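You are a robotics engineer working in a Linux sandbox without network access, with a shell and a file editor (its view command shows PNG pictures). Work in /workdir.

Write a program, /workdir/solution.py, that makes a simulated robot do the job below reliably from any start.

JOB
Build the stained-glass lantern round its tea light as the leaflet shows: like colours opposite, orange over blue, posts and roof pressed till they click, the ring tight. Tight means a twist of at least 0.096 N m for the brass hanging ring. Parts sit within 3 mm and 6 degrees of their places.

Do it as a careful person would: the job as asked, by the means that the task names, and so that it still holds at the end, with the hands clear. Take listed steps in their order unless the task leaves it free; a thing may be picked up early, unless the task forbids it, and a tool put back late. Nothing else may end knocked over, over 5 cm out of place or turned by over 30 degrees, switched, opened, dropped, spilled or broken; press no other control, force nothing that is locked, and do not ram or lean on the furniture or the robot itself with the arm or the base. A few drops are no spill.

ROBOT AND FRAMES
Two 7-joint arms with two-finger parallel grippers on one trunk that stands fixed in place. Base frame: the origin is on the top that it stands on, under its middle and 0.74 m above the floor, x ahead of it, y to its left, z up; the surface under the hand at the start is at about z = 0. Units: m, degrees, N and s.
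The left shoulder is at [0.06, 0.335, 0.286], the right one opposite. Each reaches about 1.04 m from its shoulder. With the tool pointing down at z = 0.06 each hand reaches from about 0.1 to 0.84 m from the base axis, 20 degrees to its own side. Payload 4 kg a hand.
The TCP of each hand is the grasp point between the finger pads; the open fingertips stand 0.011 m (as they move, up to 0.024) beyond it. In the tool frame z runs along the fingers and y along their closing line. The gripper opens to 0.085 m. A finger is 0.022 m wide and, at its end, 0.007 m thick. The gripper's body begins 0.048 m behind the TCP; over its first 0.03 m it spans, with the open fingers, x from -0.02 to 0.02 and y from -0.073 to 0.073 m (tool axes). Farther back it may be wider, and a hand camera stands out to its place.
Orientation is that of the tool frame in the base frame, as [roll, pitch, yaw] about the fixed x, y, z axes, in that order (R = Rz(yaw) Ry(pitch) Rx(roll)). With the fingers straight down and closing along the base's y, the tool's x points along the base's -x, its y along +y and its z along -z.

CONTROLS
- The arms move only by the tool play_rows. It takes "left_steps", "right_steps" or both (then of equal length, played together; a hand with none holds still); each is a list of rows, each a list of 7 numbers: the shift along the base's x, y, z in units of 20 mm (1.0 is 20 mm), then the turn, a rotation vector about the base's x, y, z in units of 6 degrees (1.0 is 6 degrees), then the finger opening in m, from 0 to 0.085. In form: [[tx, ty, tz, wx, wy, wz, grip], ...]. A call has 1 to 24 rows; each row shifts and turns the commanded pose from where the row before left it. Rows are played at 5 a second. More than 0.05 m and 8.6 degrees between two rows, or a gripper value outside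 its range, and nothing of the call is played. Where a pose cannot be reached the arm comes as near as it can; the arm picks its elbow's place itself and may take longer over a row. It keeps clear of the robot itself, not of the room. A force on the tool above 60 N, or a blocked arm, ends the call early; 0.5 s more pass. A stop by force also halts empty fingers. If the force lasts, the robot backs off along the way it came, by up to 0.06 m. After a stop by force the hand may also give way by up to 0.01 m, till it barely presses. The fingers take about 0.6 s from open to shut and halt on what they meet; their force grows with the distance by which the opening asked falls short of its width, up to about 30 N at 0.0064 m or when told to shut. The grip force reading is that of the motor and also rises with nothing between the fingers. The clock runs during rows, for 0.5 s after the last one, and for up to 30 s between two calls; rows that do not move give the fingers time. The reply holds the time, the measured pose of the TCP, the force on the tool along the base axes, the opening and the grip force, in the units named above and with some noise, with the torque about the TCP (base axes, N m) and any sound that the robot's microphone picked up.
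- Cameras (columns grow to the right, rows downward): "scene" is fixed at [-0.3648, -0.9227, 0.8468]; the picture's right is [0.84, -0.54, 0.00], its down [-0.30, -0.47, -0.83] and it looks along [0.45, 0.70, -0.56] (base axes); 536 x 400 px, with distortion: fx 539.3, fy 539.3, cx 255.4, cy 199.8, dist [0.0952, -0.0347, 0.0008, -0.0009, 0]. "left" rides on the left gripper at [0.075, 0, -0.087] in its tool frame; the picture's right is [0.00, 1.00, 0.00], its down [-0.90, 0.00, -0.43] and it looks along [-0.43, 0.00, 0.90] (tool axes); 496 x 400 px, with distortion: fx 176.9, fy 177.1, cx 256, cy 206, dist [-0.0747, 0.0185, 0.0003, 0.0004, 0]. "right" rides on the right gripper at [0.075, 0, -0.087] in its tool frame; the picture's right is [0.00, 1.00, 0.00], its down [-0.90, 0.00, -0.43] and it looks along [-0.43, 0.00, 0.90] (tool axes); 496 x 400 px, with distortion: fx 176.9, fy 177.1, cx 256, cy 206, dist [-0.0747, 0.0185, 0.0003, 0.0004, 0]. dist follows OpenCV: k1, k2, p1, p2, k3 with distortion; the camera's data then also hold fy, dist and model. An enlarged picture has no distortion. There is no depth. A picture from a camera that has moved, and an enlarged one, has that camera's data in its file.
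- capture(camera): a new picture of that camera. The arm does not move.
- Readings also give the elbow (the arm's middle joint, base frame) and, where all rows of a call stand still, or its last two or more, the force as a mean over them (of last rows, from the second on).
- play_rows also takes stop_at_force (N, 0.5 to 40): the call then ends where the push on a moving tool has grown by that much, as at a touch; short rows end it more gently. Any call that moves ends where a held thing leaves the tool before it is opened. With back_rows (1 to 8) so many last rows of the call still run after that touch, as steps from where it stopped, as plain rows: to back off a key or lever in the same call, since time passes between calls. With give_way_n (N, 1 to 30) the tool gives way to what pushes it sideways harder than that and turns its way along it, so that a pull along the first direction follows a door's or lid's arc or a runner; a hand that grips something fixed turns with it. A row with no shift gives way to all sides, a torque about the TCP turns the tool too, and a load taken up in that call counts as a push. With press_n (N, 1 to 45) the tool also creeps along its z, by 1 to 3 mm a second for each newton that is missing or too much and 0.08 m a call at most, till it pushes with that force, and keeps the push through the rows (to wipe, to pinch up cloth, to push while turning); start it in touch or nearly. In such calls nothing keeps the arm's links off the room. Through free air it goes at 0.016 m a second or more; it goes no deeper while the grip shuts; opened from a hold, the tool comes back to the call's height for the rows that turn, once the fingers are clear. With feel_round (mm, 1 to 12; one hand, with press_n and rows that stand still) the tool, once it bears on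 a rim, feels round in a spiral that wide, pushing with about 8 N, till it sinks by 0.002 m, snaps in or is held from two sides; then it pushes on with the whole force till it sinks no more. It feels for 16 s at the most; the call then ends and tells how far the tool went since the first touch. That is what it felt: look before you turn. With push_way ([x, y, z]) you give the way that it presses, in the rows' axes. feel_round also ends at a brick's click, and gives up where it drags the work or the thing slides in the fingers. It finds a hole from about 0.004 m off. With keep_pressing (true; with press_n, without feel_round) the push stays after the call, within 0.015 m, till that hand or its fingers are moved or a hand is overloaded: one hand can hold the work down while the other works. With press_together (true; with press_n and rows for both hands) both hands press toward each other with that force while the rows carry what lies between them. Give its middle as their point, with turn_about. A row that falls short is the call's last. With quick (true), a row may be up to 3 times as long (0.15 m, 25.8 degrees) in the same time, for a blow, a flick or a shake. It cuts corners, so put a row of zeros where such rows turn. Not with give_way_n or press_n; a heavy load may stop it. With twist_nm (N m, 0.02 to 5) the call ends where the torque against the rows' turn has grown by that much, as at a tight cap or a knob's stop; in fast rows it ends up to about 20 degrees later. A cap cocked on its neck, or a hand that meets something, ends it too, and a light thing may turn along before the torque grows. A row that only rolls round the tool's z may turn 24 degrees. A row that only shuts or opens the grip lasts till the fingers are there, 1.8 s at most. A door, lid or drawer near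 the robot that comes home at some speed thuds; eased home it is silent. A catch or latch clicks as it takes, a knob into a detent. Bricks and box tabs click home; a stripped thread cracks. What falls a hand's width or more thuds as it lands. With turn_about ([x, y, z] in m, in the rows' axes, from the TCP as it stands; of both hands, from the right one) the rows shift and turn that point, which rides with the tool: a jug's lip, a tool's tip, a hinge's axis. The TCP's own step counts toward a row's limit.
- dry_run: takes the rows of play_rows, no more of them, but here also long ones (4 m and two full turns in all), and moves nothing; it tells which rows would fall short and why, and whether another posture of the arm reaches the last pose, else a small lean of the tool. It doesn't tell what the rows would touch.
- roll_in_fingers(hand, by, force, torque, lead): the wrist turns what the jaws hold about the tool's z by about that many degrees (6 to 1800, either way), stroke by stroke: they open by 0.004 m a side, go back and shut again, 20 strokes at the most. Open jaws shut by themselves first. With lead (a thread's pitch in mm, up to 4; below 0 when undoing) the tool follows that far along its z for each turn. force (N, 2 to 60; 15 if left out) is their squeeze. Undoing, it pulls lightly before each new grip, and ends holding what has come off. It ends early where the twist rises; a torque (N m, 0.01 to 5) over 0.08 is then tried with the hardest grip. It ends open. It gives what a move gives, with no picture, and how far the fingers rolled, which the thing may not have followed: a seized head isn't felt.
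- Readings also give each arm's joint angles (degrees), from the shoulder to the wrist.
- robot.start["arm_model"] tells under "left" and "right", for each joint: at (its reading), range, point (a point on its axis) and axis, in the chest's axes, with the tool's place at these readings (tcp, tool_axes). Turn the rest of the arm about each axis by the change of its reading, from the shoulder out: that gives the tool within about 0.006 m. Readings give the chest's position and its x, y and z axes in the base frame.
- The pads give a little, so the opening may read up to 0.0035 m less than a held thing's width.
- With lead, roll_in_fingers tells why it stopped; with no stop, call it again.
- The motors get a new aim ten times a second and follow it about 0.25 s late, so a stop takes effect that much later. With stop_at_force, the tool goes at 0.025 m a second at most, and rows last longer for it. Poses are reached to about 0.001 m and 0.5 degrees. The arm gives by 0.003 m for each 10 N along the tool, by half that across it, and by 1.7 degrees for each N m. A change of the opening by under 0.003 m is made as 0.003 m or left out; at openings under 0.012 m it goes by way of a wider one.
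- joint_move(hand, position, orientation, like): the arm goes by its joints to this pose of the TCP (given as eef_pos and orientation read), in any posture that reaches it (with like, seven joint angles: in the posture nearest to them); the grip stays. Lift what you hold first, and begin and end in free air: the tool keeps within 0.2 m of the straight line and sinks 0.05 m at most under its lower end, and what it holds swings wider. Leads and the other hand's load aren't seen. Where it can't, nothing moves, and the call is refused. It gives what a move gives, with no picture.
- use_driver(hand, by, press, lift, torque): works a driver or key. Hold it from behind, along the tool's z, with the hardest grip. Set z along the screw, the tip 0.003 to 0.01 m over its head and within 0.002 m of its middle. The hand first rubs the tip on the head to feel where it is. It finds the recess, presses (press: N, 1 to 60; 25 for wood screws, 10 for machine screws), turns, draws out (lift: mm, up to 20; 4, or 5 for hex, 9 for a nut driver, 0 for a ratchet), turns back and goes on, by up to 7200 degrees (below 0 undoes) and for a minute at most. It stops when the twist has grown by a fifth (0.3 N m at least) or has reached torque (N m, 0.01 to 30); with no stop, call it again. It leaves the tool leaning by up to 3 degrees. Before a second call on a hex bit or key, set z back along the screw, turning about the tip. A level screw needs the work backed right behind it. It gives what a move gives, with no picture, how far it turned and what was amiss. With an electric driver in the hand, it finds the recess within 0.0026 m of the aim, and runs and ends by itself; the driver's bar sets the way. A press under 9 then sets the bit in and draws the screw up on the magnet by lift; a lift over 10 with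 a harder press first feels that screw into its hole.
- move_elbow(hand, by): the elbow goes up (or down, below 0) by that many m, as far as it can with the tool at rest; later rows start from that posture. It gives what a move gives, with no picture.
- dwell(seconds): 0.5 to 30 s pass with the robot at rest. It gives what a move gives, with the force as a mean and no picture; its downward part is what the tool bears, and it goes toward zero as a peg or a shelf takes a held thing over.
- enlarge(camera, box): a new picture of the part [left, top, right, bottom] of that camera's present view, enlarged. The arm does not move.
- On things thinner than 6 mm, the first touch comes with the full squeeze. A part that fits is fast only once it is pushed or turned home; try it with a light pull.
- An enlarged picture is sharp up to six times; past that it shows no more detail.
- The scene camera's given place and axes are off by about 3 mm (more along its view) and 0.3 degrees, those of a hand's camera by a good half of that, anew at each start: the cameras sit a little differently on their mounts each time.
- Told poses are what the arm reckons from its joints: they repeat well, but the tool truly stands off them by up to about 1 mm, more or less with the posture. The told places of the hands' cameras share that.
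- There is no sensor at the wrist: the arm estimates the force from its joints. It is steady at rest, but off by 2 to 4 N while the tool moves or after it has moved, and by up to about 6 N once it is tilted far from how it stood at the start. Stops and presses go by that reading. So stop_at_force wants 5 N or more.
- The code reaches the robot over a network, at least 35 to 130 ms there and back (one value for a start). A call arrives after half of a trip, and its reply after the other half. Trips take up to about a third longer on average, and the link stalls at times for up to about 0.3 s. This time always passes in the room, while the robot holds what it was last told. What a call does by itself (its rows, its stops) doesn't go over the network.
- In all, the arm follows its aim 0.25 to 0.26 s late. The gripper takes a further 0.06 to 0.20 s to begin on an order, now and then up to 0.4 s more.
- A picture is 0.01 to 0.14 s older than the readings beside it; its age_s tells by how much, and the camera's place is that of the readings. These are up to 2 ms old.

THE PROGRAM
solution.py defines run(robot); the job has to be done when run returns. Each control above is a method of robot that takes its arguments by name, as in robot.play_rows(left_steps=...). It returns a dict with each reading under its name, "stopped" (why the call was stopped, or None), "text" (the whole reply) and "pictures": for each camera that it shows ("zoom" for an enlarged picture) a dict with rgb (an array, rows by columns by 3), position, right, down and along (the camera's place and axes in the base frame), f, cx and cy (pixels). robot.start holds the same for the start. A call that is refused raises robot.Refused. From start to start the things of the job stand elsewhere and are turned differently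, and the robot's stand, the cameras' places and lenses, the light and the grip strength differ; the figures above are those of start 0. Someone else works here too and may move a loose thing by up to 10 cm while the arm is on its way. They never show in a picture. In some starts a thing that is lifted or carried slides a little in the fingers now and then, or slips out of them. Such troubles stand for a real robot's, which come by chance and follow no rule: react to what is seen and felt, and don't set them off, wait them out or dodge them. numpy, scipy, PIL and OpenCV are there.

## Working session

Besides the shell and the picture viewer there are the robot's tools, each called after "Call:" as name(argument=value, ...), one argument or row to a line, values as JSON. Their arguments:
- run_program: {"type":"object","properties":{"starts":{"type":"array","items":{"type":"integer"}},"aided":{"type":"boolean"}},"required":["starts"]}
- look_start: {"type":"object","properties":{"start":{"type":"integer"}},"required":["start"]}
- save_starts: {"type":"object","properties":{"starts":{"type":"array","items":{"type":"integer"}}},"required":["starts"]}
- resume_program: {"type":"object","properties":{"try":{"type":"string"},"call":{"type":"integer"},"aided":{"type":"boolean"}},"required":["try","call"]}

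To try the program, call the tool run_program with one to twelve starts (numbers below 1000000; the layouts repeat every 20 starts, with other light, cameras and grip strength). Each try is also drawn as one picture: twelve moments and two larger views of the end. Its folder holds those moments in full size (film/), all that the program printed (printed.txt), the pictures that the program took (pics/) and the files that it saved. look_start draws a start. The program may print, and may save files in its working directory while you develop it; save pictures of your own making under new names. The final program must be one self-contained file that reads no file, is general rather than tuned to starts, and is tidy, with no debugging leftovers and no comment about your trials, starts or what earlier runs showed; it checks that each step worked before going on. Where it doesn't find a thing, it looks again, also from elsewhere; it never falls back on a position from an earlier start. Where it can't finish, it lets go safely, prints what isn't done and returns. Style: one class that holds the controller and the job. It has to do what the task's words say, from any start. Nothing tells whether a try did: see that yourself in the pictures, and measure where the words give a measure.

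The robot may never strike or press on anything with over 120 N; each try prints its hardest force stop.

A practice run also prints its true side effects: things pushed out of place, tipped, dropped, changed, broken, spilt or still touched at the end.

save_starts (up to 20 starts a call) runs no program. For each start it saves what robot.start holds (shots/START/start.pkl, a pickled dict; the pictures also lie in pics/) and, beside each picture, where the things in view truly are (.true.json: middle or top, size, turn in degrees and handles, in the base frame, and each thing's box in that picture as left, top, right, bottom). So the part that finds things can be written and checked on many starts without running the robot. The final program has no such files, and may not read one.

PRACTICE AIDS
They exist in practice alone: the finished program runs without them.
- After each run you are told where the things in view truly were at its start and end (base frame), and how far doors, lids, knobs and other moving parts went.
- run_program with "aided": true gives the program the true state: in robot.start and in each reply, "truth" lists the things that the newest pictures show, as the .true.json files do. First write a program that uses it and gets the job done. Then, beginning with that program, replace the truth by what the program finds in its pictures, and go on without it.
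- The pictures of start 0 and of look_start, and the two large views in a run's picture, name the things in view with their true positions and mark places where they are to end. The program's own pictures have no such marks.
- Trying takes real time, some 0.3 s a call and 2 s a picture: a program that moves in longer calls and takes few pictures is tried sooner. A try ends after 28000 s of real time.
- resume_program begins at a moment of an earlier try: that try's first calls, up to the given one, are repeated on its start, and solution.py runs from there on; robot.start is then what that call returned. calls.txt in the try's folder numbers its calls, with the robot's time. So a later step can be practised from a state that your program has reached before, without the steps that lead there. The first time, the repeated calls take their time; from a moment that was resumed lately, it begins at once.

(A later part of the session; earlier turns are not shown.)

```bash
cd /workdir; cat dev/e5.py; echo ------; cat dev/e7.py; echo -----; cat dev/geo.py dev/sheet.py
```

```text
C = np.array([0.231, -0.05, 0.029])
PARK = {'left': [0.36, 0.30, 0.33], 'right': [0.38, -0.33, 0.30]}
def uvec(yaw): return np.array([np.cos(np.radians(yaw)), np.sin(np.radians(yaw)), 0])
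def place(d, h, name, foot, off, yaw, pitch, goal, gyaw, entry, seat, opening, force, tag):
    """foot: bottom middle of the part; off: (along, up) of the fingertips from the foot"""
    print('==', tag)
    R = down(yaw, pitch); R2 = down(gyaw, pitch)
    tcp = lambda f, y, R: np.array(f) + uvec(y) * off[0] + Z * off[1] - R[:, 2] * 0.024
    g = tcp(foot, yaw, R)
    p = d.aim[h][0]
    d.go(h, [p[0], p[1], max(p[2], 0.2)])
    d.go(h, [g[0], g[1], max(0.2, g[2] + 0.06)], R, grip=opening)
    d.go(h, g + Z * 0.05 + uvec(yaw) * 0.04, R)
    d.shot(h, np.array(foot) + Z * off[1], 75, tag + '_look')
    d.go(h, g + Z * 0.05, R)
    d.go(h, g + Z * 0.004, R, step=0.012); d.go(h, g + Z * 0.002, R); d.go(h, g, R)
    d.go(h, grip=0.0, k=0); d.show(h, '   shut')
    got = d.pose(h)[0] - g
    print('   grasp err', np.round(got * 1000, 1))
    d.go(h, g + Z * 0.025, R, step=0.005)
    hi = tcp([goal[0], goal[1], 0.133 + 0.02], gyaw, R2)
    d.go(h, [g[0], g[1], hi[2]], R)
    cam = R2 @ [0.075, 0, -0.087]
    d.go(h, [C[0] - cam[0], C[1] - cam[1], hi[2]], R2)
    d.shot(h, C + Z * 0.104, 80, tag + '_view')
    d.go(h, hi, R2)
    e = tcp([goal[0], goal[1], entry], gyaw, R2) + Rot.from_euler('z', gyaw - yaw, degrees=True).apply([got[0] * 1, 0, got[2]])
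    d.go(h, e + Z * 0.006, R2)
    d.shot(h, np.array([goal[0], goal[1], entry + 0.02]) - uvec(gyaw) * (0.0 if name in ('post', 'tea', 'roof') else 0.02), 60, tag + '_over')
    print('   ', d.T(name, np.array([goal[0], goal[1], entry + 0.03])))
    for dx, dy in [(0, 0), (0.6, 0), (-0.6, 0), (0, 0.6), (0, -0.6), (0.6, 0.6), (-0.6, -0.6), (0.6, -0.6), (-0.6, 0.6)]:
        q = e + np.array([dx, dy, 0]) * 1e-3
        d.fine(h, q + Z * 0.001, R2)
        d.go(h, q - Z * 0.003, R2, step=0.001, k=0)
        dz = d.pose(h)[0][2] - e[2]
        print('   entry', dx, dy, round(dz * 1000, 1), d.last[h + '_wrist_force'])
        if dz < -0.0018 or name == 'roof': break
    else:
        raise RuntimeError('no entry')
    d.go(h, q + Z * (seat - entry - 0.002), R2, step=0.004, stop_at_force=8, k=0); d.show(h, '   down')
    print('   z', round((d.pose(h)[0][2] - e[2] + entry) * 1000, 1))
    if force:
        for i in range(12):
            d.go(h, d.aim[h][0] - Z * 0.001, k=0)
            print('   z', round((d.pose(h)[0][2] - e[2] + entry) * 1000, 1), d.last[h + '_wrist_force'])
            if d.last.get('heard') or d.last[h + '_wrist_force'][2] > force: break
    p, R = d.pose(h)
    d.go(h, p, k=0.5)
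    d.go(h, grip=opening)
    d.go(h, d.aim[h][0] + Z * 0.02, step=0.005)
    d.go(h, [p[0], p[1], 0.2])
    d.go(h, [C[0] - cam[0], C[1] - cam[1], 0.2], R2)
    d.shot(h, C + Z * 0.104, 100, tag + '_after')
    print('   ', d.T(name, np.array([goal[0], goal[1], seat + 0.02])))
def park(d, h):
    p = d.aim[h][0]
    d.go(h, [p[0], p[1], 0.28]); d.go(h, PARK[h], down(0, 0))
def run(robot):
    d = Mot(robot)
    park(d, 'right')
    d.go('left', [0.34, 0.2, 0.3])
    place(d, 'left', 'tea', [0.32, 0.2, 0.015], (0, 0.007), 0, 0, C, 0, 0.034, 0.029, 0.055, 0, 'tea')
    park(d, 'left')
    for i, (f, g) in enumerate([((0.273, -0.365), (1, 1)), ((0.273, -0.425), (1, -1)), ((0.217, -0.365), (-1, 1)), ((0.217, -0.425), (-1, -1))]):
        place(d, 'right', 'post', [*f, 0.017], (-0.005, 0.083), 0, 18, C[:2] + np.array(g) * 0.042, 0, 0.029, 0.021, 0.032, 30, f'post{i}')
    park(d, 'right')
    for i, (y, g, gy) in enumerate([(0.065, (1, 0), 90), (0.11, (-1, 0), 90), (0.155, (0, -1), 0), (0.2, (0, 1), 0)]):
        place(d, 'left', 'tall', [0.213, y, 0.015], (-0.012, 0.045), 0, 18, C[:2] + np.array(g) * 0.042, gy, 0.133, 0.029, 0.016, 0, f'tall{i}')
    for i, (y, g, gy) in enumerate([(0.245, (1, 0), 90), (0.285, (-1, 0), 90), (0.325, (0, -1), 0), (0.365, (0, 1), 0)]):
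        place(d, 'left', 'bar', [0.213, y, 0.023], (-0.012, 0.0), 0, 22, C[:2] + np.array(g) * 0.042, gy, 0.130, 0.085, 0.018, 0, f'bar{i}')
    park(d, 'left')
    for i, (y, g, gy) in enumerate([(-0.165, (1, 0), -90), (-0.21, (-1, 0), -90), (-0.255, (0, 1), 0), (-0.3, (0, -1), 0)]):
        place(d, 'right', 'short', [0.213, y, 0.015], (-0.012, 0.025), 0, 20, C[:2] + np.array(g) * 0.042, gy, 0.133, 0.091, 0.016, 0, f'short{i}')
------
C = np.array([0.231, -0.05, 0.029])
def log(d, h, tag=''):
    L = d.last
    print(tag, 't', L['t'], np.round(np.array(L[h + '_eef_pos']) * 1000, 1), L[h + '_orientation'], 'F', L[h + '_wrist_force'], 'T', L[h + '_torque'], 'op', L[h + '_opening'], 'q7', L[h + '_joint angles'][6], L.get('heard') or '')
def run(robot):
    d = Mot(robot)
    h = 'right'
    d.grip[h] = 0.0; d.grip['left'] = 0.055
    d.go(h, [0.1907, -0.0921, 0.1375], down(0, 18), step=0.002)
    d.go(h, [0.1907, -0.0921, 0.1275], step=0.002, k=0); log(d, h, 'in')
    d.rows(h, [[0] * 7] * 8, press_n=22, push_way=[0, 0, -1]); log(d, h, 'press_n'); print(d.last['text'].split('chest axes')[1][55:])
    d.aim[h] = d.pose(h)
    d.go(h); log(d, h, 'still')
    d.go(h, grip=0.032); log(d, h, 'open')
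    d.go(h, [0.19, -0.092, 0.19])
    R = down(0, 0)
    d.go(h, [0.248, -0.092, 0.19], R, grip=0.0)
    d.go(h, [0.251, -0.092, 0.150], R)
    for i in range(9):
        d.go(h, [0.253 + 0.0005 * i, -0.092, 0.150], k=0); log(d, h, 'push')
        if d.last.get('heard'): break
    d.go(h, [0.250, -0.092, 0.150], k=0); log(d, h, 'back')
    d.go(h, [0.273, -0.092, 0.19]) if False else d.go(h, [0.250, -0.092, 0.165])
    d.shot(h, [0.273, -0.092, 0.133], 40, 'freed'); print(d.T('post', np.array([0.273, -0.092, 0.077])))
    d.go(h, [0.273, -0.092, 0.161])
    for i in range(6):
        d.go(h, [0.273, -0.092, 0.158 - 0.0018 * i], k=0); log(d, h, 'press')
    d.go(h, [0.273, -0.092, 0.17], k=0); log(d, h, 'up')
    # roof
    d.go(h, [0.324, -0.24, 0.18], R, grip=0.045)
    d.go(h, [0.324, -0.24, 0.079], R); d.go(h, [0.324, -0.24, 0.074], R); log(d, h, 'at')
    d.go(h, grip=0.0, k=0); log(d, h, 'shut')
    d.go(h, [0.324, -0.24, 0.25]); log(d, h, 'lift')
    d.go(h, [0.36, -0.10, 0.25], Rot.from_euler('x', 55, degrees=True).as_matrix() @ R); log(d, h, 'tilt')
    d.go('left', [0.34, 0.16, 0.22], down(0, 0))
    d.go('left', [0.36, 0.10, 0.14], Rot.from_euler('x', -50, degrees=True).as_matrix() @ down(0, 0)); log(d, 'left')
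    d.shot('left', [0.36, -0.05, 0.22], 90, 'under')
    d.go('left', [0.33, 0.22, 0.2], down(0, 0))
    d.go(h, [0.36, -0.10, 0.25], R)
    d.go(h, [0.231, -0.05, 0.2])
    d.go(h, [0.231, -0.05, 0.196]);  d.go(h, [0.231, -0.05, 0.194]); log(d, h, 'roof')
    d.go(h, [0.231, -0.05, 0.188], k=0, step=0.002); log(d, h, 'roof')
    for i in range(12):
        d.go(h, d.aim[h][0] - [0, 0, 0.002], k=0); log(d, h, 'roof')
        if d.last.get('heard') or d.last[h + '_wrist_force'][2] > 35: break
    p = d.pose(h)[0]
    d.go(h, p); d.go(h, grip=0.045); log(d, h, 'open')
    d.go(h, p + [0, 0, 0.05])
    d.go(h, [0.38, -0.33, 0.30])
    h = 'left'
    d.go(h, [0.32, 0.28, 0.1], down(90, 0), grip=0.045)
    d.go(h, [0.32, 0.28, 0.048]); d.go(h, [0.32, 0.28, 0.044]); log(d, h, 'at')
    d.go(h, grip=0.0, k=0); log(d, h, 'shut')
    d.go(h, [0.32, 0.28, 0.23]); log(d, h, 'lift')
    d.go(h, [0.231, -0.05, 0.23], down(180, 0)); log(d, h)
    d.go(h, [0.231, -0.05, 0.218]); d.go(h, [0.231, -0.05, 0.216]); d.go(h, [0.231, -0.05, 0.215]); log(d, h)
    print('MARK')
    d.shot(h, [0.231, -0.05, 0.19], 40, 'ring_over')
    for i in range(8):
        d.go(h, d.aim[h][0] - [0, 0, 0.001], k=0); log(d, h, 'ring')
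        if d.last[h + '_wrist_force'][2] > 6: break
    for i in range(3):
        d.rows(h, [[0, 0, 0, 0, 0, -2.5, 0]] * 4, press_n=4, twist_nm=0.1); log(d, h, 'turn'); print(d.last['text'].split('chest axes')[1][55:])
-----
import pickle, numpy as np, cv2, json, os
def load(p):
    if os.path.exists(p+'.pkl'):
        return pickle.load(open(p+'.pkl','rb'))['pic']
    d=json.load(open(p+'.json'))
    for k in ('position','right','down','along','dist'):
        if k in d: d[k]=np.array(d[k],float)
    d['rgb']=cv2.imread(p+'.png')[:,:,::-1].copy()
    return d
def project(pic,P):
    d=np.asarray(P,float)-pic['position']
    x,y,z=d@pic['right'],d@pic['down'],d@pic['along']
    x,y=x/z,y/z
    if pic.get('dist') is not None:
        k1,k2,p1,p2,k3=pic['dist']; r2=x*x+y*y
        f=1+k1*r2+k2*r2*r2+k3*r2**3
        x,y=x*f+2*p1*x*y+p2*(r2+2*x*x), y*f+p1*(r2+2*y*y)+2*p2*x*y
    return np.stack([pic['cx']+pic['f']*x,pic['cy']+pic.get('fy',pic['f'])*y],-1)
def ray(pic,uv):
    uv=np.asarray(uv,float)
    x=(uv[...,0]-pic['cx'])/pic['f']; y=(uv[...,1]-pic['cy'])/pic.get('fy',pic['f'])
    if pic.get('dist') is not None:
        k1,k2,p1,p2,k3=pic['dist']; x0,y0=x,y
        for _ in range(12):
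            r2=x*x+y*y; f=1+k1*r2+k2*r2*r2+k3*r2**3
            x,y=(x0-2*p1*x*y-p2*(r2+2*x*x))/f,(y0-p1*(r2+2*y*y)-2*p2*x*y)/f
    return x[...,None]*pic['right']+y[...,None]*pic['down']+pic['along']
def onplane(pic,uv,z,axis=2):
    r=ray(pic,uv); t=(z-pic['position'][axis])/r[...,axis]
    return pic['position']+r*t[...,None]
def tri(obs):
    A=np.zeros((3,3));b=np.zeros(3)
    for pic,uv in obs:
        r=ray(pic,uv); r/=np.linalg.norm(r); M=np.eye(3)-np.outer(r,r); A+=M; b+=M@pic['position']
    P=np.linalg.solve(A,b)
    return P,[np.round(project(p,P)-uv,1) for p,uv in obs]
def ortho(pic,c,half,z,res=0.0002,grid=0.01):
    n=int(2*half/res)
    g=(np.arange(n)-n/2)*res
    X,Y=np.meshgrid(c[0]+g,c[1]+g,indexing='ij')
    uv=project(pic,np.stack([X,Y,np.full_like(X,z)],-1)).astype(np.float32)
    im=cv2.remap(pic['rgb'],uv[...,0],uv[...,1],cv2.INTER_CUBIC)[:,:,::-1].copy()
    if grid:
        for a in (0,1):
            for k in range(int(np.ceil((c[a]-half)/grid)),int((c[a]+half)/grid)+1):
                i=int(round((k*grid-c[a])/res+n/2))
                if a==0:
                    im[i:i+1,::4]=255; cv2.putText(im,f'{k*grid*1000:.0f}',(0,i-2),0,0.35,(0,255,255))
                else:
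                    im[::4,i:i+1]=255; cv2.putText(im,f'{k*grid*1000:.0f}',(i+2,10),0,0.35,(0,255,255))
    return im
import sys, cv2, numpy as np, os
def sheet(paths, out, cols=3, scale=1.0, flip=False):
    ims=[]
    for p in paths:
        i=cv2.imread(p)
        if i is None: i=np.zeros((400,496,3),np.uint8)
        if flip: i=i[::-1,::-1].copy()
        if scale!=1: i=cv2.resize(i,None,fx=scale,fy=scale,interpolation=cv2.INTER_CUBIC if scale>1 else cv2.INTER_AREA)
        cv2.putText(i,os.path.basename(p)[:-4],(3,14),cv2.FONT_HERSHEY_SIMPLEX,0.5,(255,255,255),1)
        ims.append(i)
    W=max(i.shape[1] for i in ims);H=max(i.shape[0] for i in ims)
    R=(len(ims)+cols-1)//cols
    s=np.zeros((H*R,W*cols,3),np.uint8)
    for k,i in enumerate(ims):
        s[(k//cols)*H:(k//cols)*H+i.shape[0],(k%cols)*W:(k%cols)*W+i.shape[1]]=i
    cv2.imwrite(out,s)
if __name__=='__main__':
    d=sys.argv[1]; out=sys.argv[2]; cols=int(sys.argv[3]); sc=float(sys.argv[4])
    sheet([os.path.join(d,n if n.endswith('.png') else n+'.png') for n in sys.argv[5:]], out, cols, sc)
```

View /workdir/runs/009_start0/under.png

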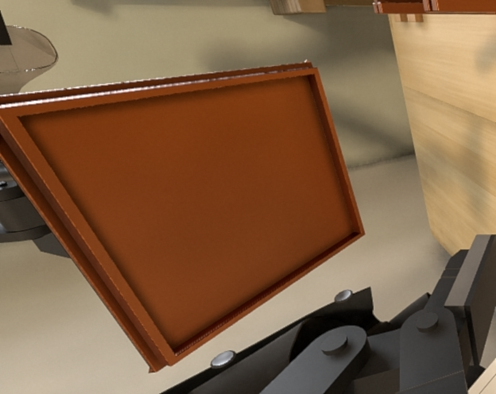

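View /workdir/start0/pics/000_scene.png

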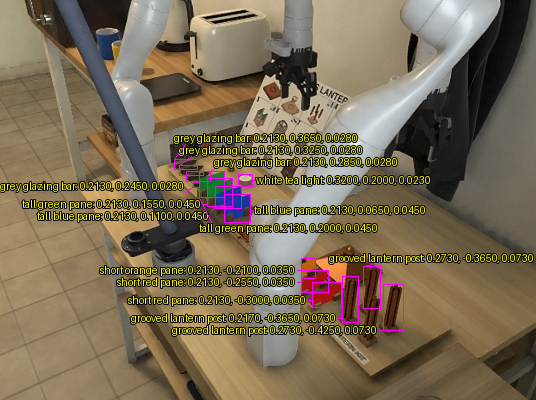

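```bash
cd /workdir; ls runs/003_start0 runs/004_start0 runs/005_start0 runs/008_start0 runs/009_start0 | grep -v pkl | tr '\n' ' '; python3 dev/sheet.py runs/003_start0 /tmp/a.png 2 1.5 kitL kitR; python3 dev/sheet.py runs/007_start0 /tmp/b.png 4 0.9 tea_look tea_view tea_over tea_after post0_look post0_view post0_over post0_after tall0_look tall0_view tall0_over tall0_after
```

```text
runs/003_start0: calls.txt film film.png kitL.png kitR.png leaf.png leaf2.png leaf2_00.png leaf2_01.png leaf2_02.png leaf2_10.png leaf2_11.png leaf2_12.png leaf2_20.png leaf2_21.png leaf2_22.png leaf_all.png pics printed.txt solution.py  runs/004_start0: bars.png bars2.png barz1.png barz2.png barz3.png base.png basez.png basez2.png calls.txt film film.png leaf.png leafb.png leafz1.png leafz2.png panes2.png panez.png pics posts.png postz.png postz2.png printed.txt ring.png ringz.png roof.png roofz.png side.png sidez1.png sidez2.png solution.py teaz.png  runs/005_start0: calls.txt film film.png o3.png o3z.png o5.png p0.png p1.png p2.png p2z.png p3.png p3z.png p4.png p5.png pics printed.txt solution.py  runs/008_start0: calls.txt film film.png freed.png pics printed.txt pushed.png ring_look.png ring_over.png roof_after.png roof_look.png roof_over.png roof_side.png roof_side2.png roof_view.png solution.py  runs/009_start0: calls.txt film film.png freed.png pics printed.txt ring_over.png solution.py under.png 
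```

View /tmp/a.png

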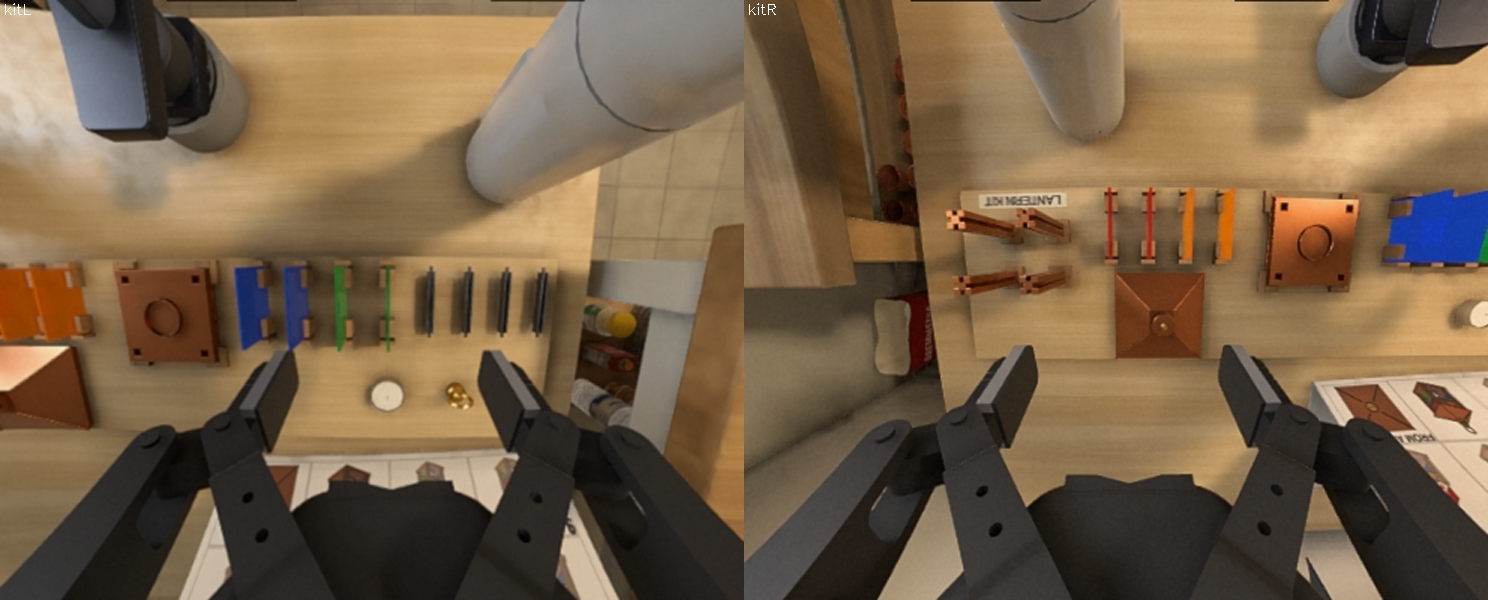

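View /tmp/b.png

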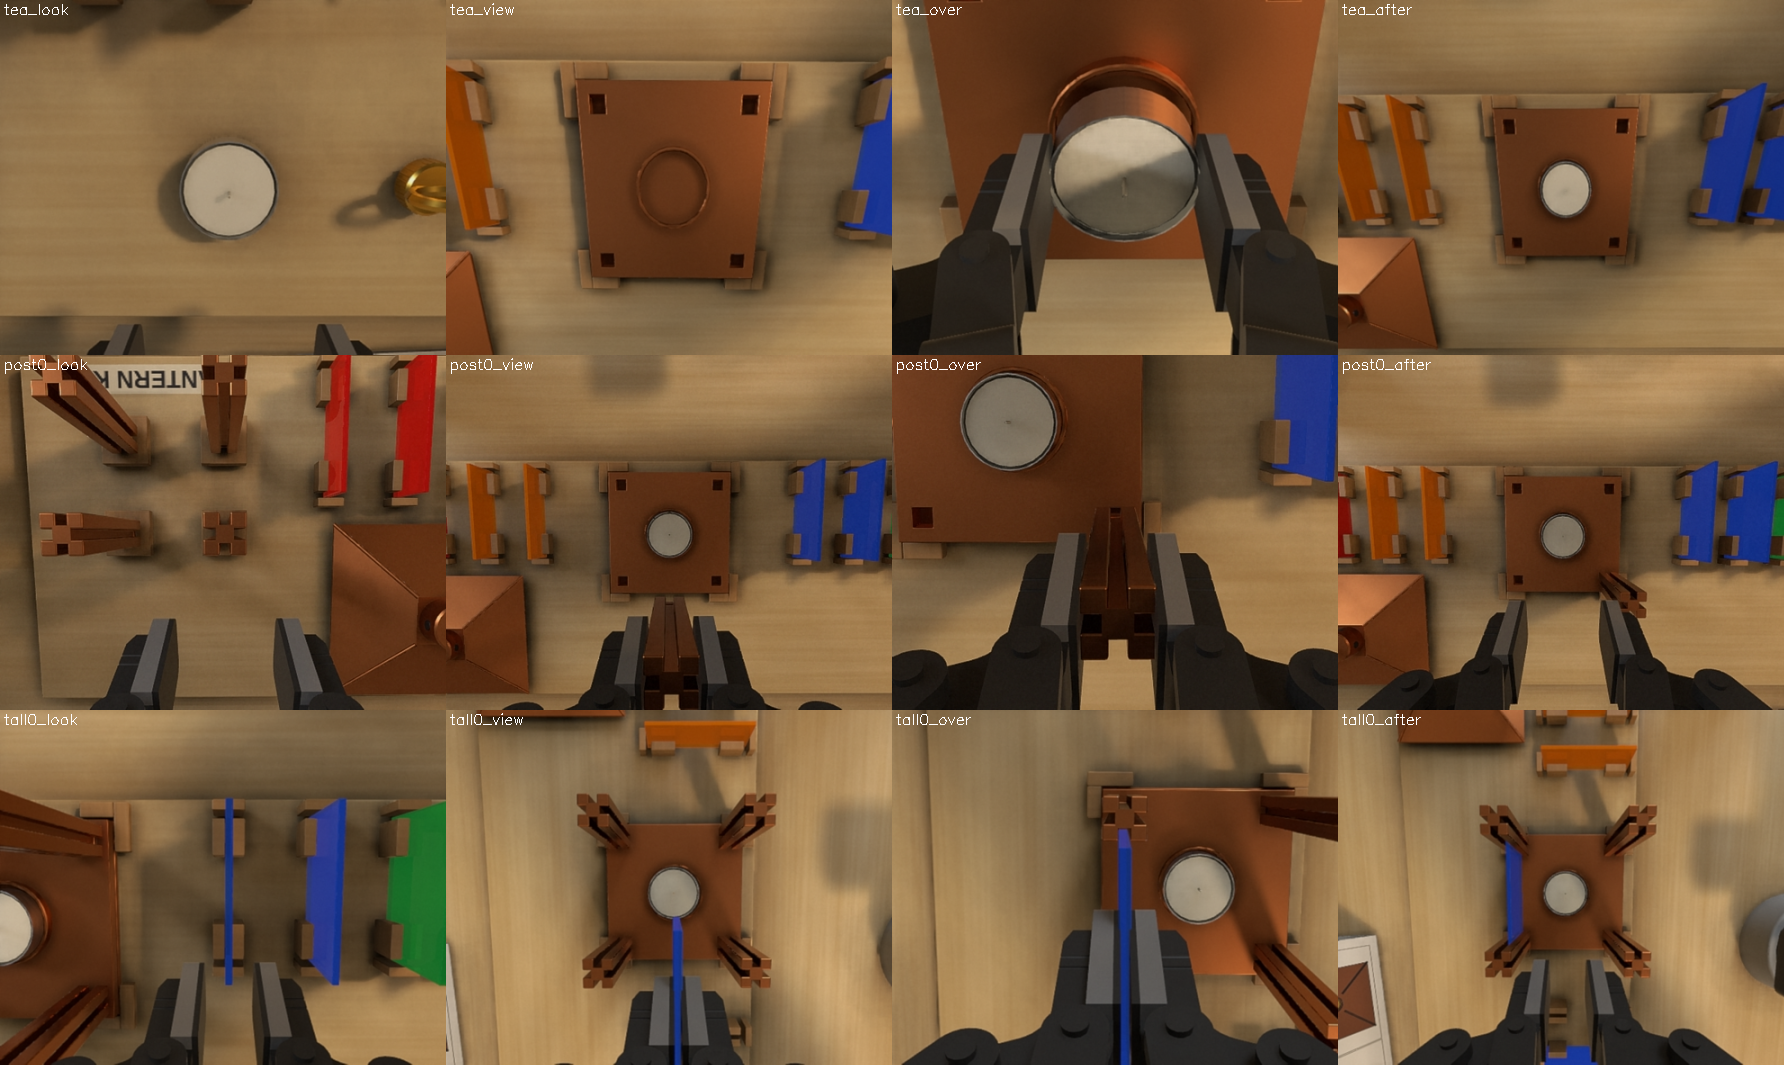

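```bash
cd /workdir; python3 dev/sheet.py runs/007_start0 /tmp/a.png 4 0.9 tall2_look tall2_view tall2_over tall2_after bar0_look bar0_view bar0_over bar0_after short0_look short0_view short0_over short3_after;  python3 dev/sheet.py runs/008_start0 /tmp/b.png 4 0.9 roof_look roof_view roof_over roof_side roof_side2 roof_after ring_look ring_over; cat runs/009_start0/printed.txt | tail -40; tail -30 runs/009_start0/calls.txt
```

```text
push t 204.8 [253.6 -92.1 150.4] [-179.9, 0.0, 179.8] F [0.0, -0.6, 1.7] T [-0.25, 0.4, -0.05] op 0.0 q7 97.1 
   heard pop
push t 205.5 [255.3 -92.2 150.5] [180.0, 0.1, 179.8] F [1.2, 1.2, 1.3] T [-0.46, 0.43, -0.05] op 0.0 q7 97.3 pop
back t 206.3 [250.1 -92.1 150. ] [180.0, 0.1, 179.7] F [2.7, 1.1, 2.2] T [-0.31, 0.63, -0.03] op 0.0 q7 96.7 
   heard snap
([0.272, -0.092, 0.077], -90.0, 0)
press t 209.5 [273.1 -92.3 158.2] [180.0, 0.0, 179.7] F [0.6, 1.2, 0.3] T [-0.24, 0.24, 0.22] op 0.0 q7 100.3 
press t 210.2 [273.2 -92.3 156.9] [180.0, 0.1, 179.8] F [0.5, 0.8, 2.6] T [-0.21, 0.21, 0.21] op 0.0 q7 100.2 
press t 211.0 [273.2 -92.2 156.9] [180.0, 0.1, 179.7] F [-0.1, 0.5, 6.0] T [-0.23, 0.25, 0.19] op 0.0 q7 100.1 
press t 211.8 [273.2 -92.  156.9] [-179.9, 0.1, 179.7] F [-0.8, -0.7, 11.8] T [-0.25, 0.28, 0.17] op 0.0 q7 100.0 
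press t 212.6 [273.2 -91.9 156.9] [-179.9, 0.1, 179.7] F [-1.6, -1.9, 17.4] T [-0.28, 0.3, 0.14] op 0.0 q7 100.0 
press t 213.3 [273.1 -91.5 156.7] [-179.9, 0.1, 179.6] F [-2.1, -3.2, 23.1] T [-0.29, 0.36, 0.11] op 0.0 q7 99.9 
up t 214.1 [272.7 -92.3 170.1] [-180.0, 0.1, 179.8] F [1.2, 0.1, 0.9] T [-0.02, 0.19, -0.01] op 0.0 q7 102.0 
at t 219.7 [ 323.9 -239.8   74.5] [179.8, 0.1, 180.0] F [2.5, 0.4, 0.4] T [-0.02, 0.43, -0.03] op 0.0444 q7 112.2 
shut t 221.4 [ 323.9 -239.9   74.6] [179.9, 0.1, 180.0] F [1.9, 0.6, 0.9] T [-0.26, 0.34, -0.14] op 0.026 q7 112.2 
lift t 223.2 [ 323.6 -239.4  249.6] [179.9, 0.1, 180.0] F [0.4, 0.0, -1.9] T [0.02, 0.15, -0.02] op 0.026 q7 146.4 
tilt t 225.1 [ 360.7 -100.4  250. ] [125.4, 0.0, -179.8] F [0.3, -0.4, 1.5] T [-0.39, 0.1, 0.22] op 0.026 q7 153.5 
 t 229.6 [360.  100.1 140.5] [-129.9, 0.0, -179.9] F [-3.0, 0.7, 0.2] T [0.23, -0.36, 0.13] op 0.0557 q7 166.8 
roof t 238.4 [230.8 -50.6 194.1] [179.8, 0.0, 179.9] F [1.4, 0.6, -1.7] T [-0.09, 0.27, 0.19] op 0.026 q7 96.3 
roof t 239.8 [230.8 -50.2 188.3] [179.8, 0.0, 179.9] F [0.7, 1.4, -0.9] T [-0.25, 0.22, 0.17] op 0.026 q7 95.5 
roof t 240.5 [230.9 -50.  188.1] [179.9, 0.0, 179.9] F [0.1, 1.0, 3.5] T [-0.26, 0.15, 0.18] op 0.026 q7 95.2 
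roof t 241.3 [231.  -49.8 188. ] [179.9, 0.0, 179.9] F [-0.2, 0.0, 9.0] T [-0.31, 0.2, 0.18] op 0.026 q7 95.2 
roof t 242.1 [231.  -49.3 187.9] [179.9, 0.1, 179.9] F [-1.0, -1.4, 14.5] T [-0.3, 0.21, 0.18] op 0.026 q7 95.2 
roof t 242.8 [231.  -49.1 187.8] [180.0, 0.1, 179.9] F [-1.3, -2.7, 19.8] T [-0.33, 0.27, 0.19] op 0.026 q7 95.1 
   heard snap
roof t 243.6 [230.7 -49.5 186.9] [179.9, 0.1, 179.9] F [-1.4, -3.5, 22.9] T [-0.23, 0.31, 0.17] op 0.026 q7 94.9 snap
open t 245.5 [230.7 -49.5 186.9] [179.9, 0.1, 179.9] F [0.7, 0.5, 1.2] T [-0.08, 0.24, 0.15] op 0.0451 q7 95.0 
at t 254.7 [320.2 280.1  44.5] [179.8, -0.1, -90.0] F [0.1, 1.0, -1.2] T [0.1, -0.04, -0.1] op 0.0444 q7 48.5 
shut t 255.9 [320.1 280.1  44.3] [179.8, -0.1, -90.0] F [0.1, 0.9, -1.2] T [0.14, -0.05, -0.11] op 0.0209 q7 48.5 
lift t 257.9 [320.1 279.3 229.8] [179.8, -0.1, -89.9] F [-0.4, 1.7, -1.1] T [-0.19, -0.08, 0.09] op 0.0209 q7 78.8 
 t 261.1 [231.3 -50.3 229.2] [-180.0, 0.1, -0.3] F [0.9, 2.0, 0.6] T [0.0, 0.03, -0.08] op 0.0209 q7 -67.2 
 t 263.5 [230.5 -49.8 217. ] [-180.0, 0.1, -0.3] F [-1.5, 3.4, 5.1] T [-0.1, 0.34, 0.13] op 0.0209 q7 -67.4 
MARK
ring t 265.1 [230.5 -49.7 217. ] [-180.0, 0.1, -0.3] F [-2.3, 2.4, 6.9] T [-0.06, 0.36, 0.13] op 0.0209 q7 -67.3 
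turn t 267.2 [230.5 -49.7 216.8] [180.0, 0.0, -60.2] F [-3.4, 2.2, 3.9] T [0.01, 0.01, -0.17] op 0.0209 q7 -13.0 

turn t 268.1 [230.4 -49.7 216.8] [-179.9, 0.0, -62.0] F [-0.7, 2.4, -1.3] T [-0.01, -0.06, -0.22] op 0.0209 q7 -11.4 
topped in row 1 (left hand): the torque grew by the amount asked; the commanded pose is now the measured one
turn t 269.0 [230.4 -49.7 216.8] [-179.9, -0.1, -66.5] F [0.6, 1.6, -0.3] T [-0.11, 0.33, -0.02] op 0.0209 q7 -7.5 
topped in row 1 (left hand): the torque grew by the amount asked; the commanded pose is now the measured one
230 233.2 s play_rows
231 235.3 s play_rows
232 236.9 s play_rows
233 237.6 s play_rows
234 238.4 s play_rows
235 239.8 s play_rows
236 240.5 s play_rows
237 241.3 s play_rows
238 242.1 s play_rows
239 242.8 s play_rows
240 243.6 s play_rows
241 244.4 s play_rows
242 245.5 s play_rows
243 246.5 s play_rows
244 250.0 s play_rows
245 253.0 s play_rows
246 254.0 s play_rows
247 254.7 s play_rows
248 255.9 s play_rows
249 257.9 s play_rows
250 261.1 s play_rows
251 261.9 s play_rows
252 262.7 s play_rows
253 263.5 s play_rows
254 264.3 s play_rows
255 264.3 s enlarge
256 265.1 s play_rows
257 267.2 s play_rows
258 268.1 s play_rows
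259 269.0 s play_rows
```

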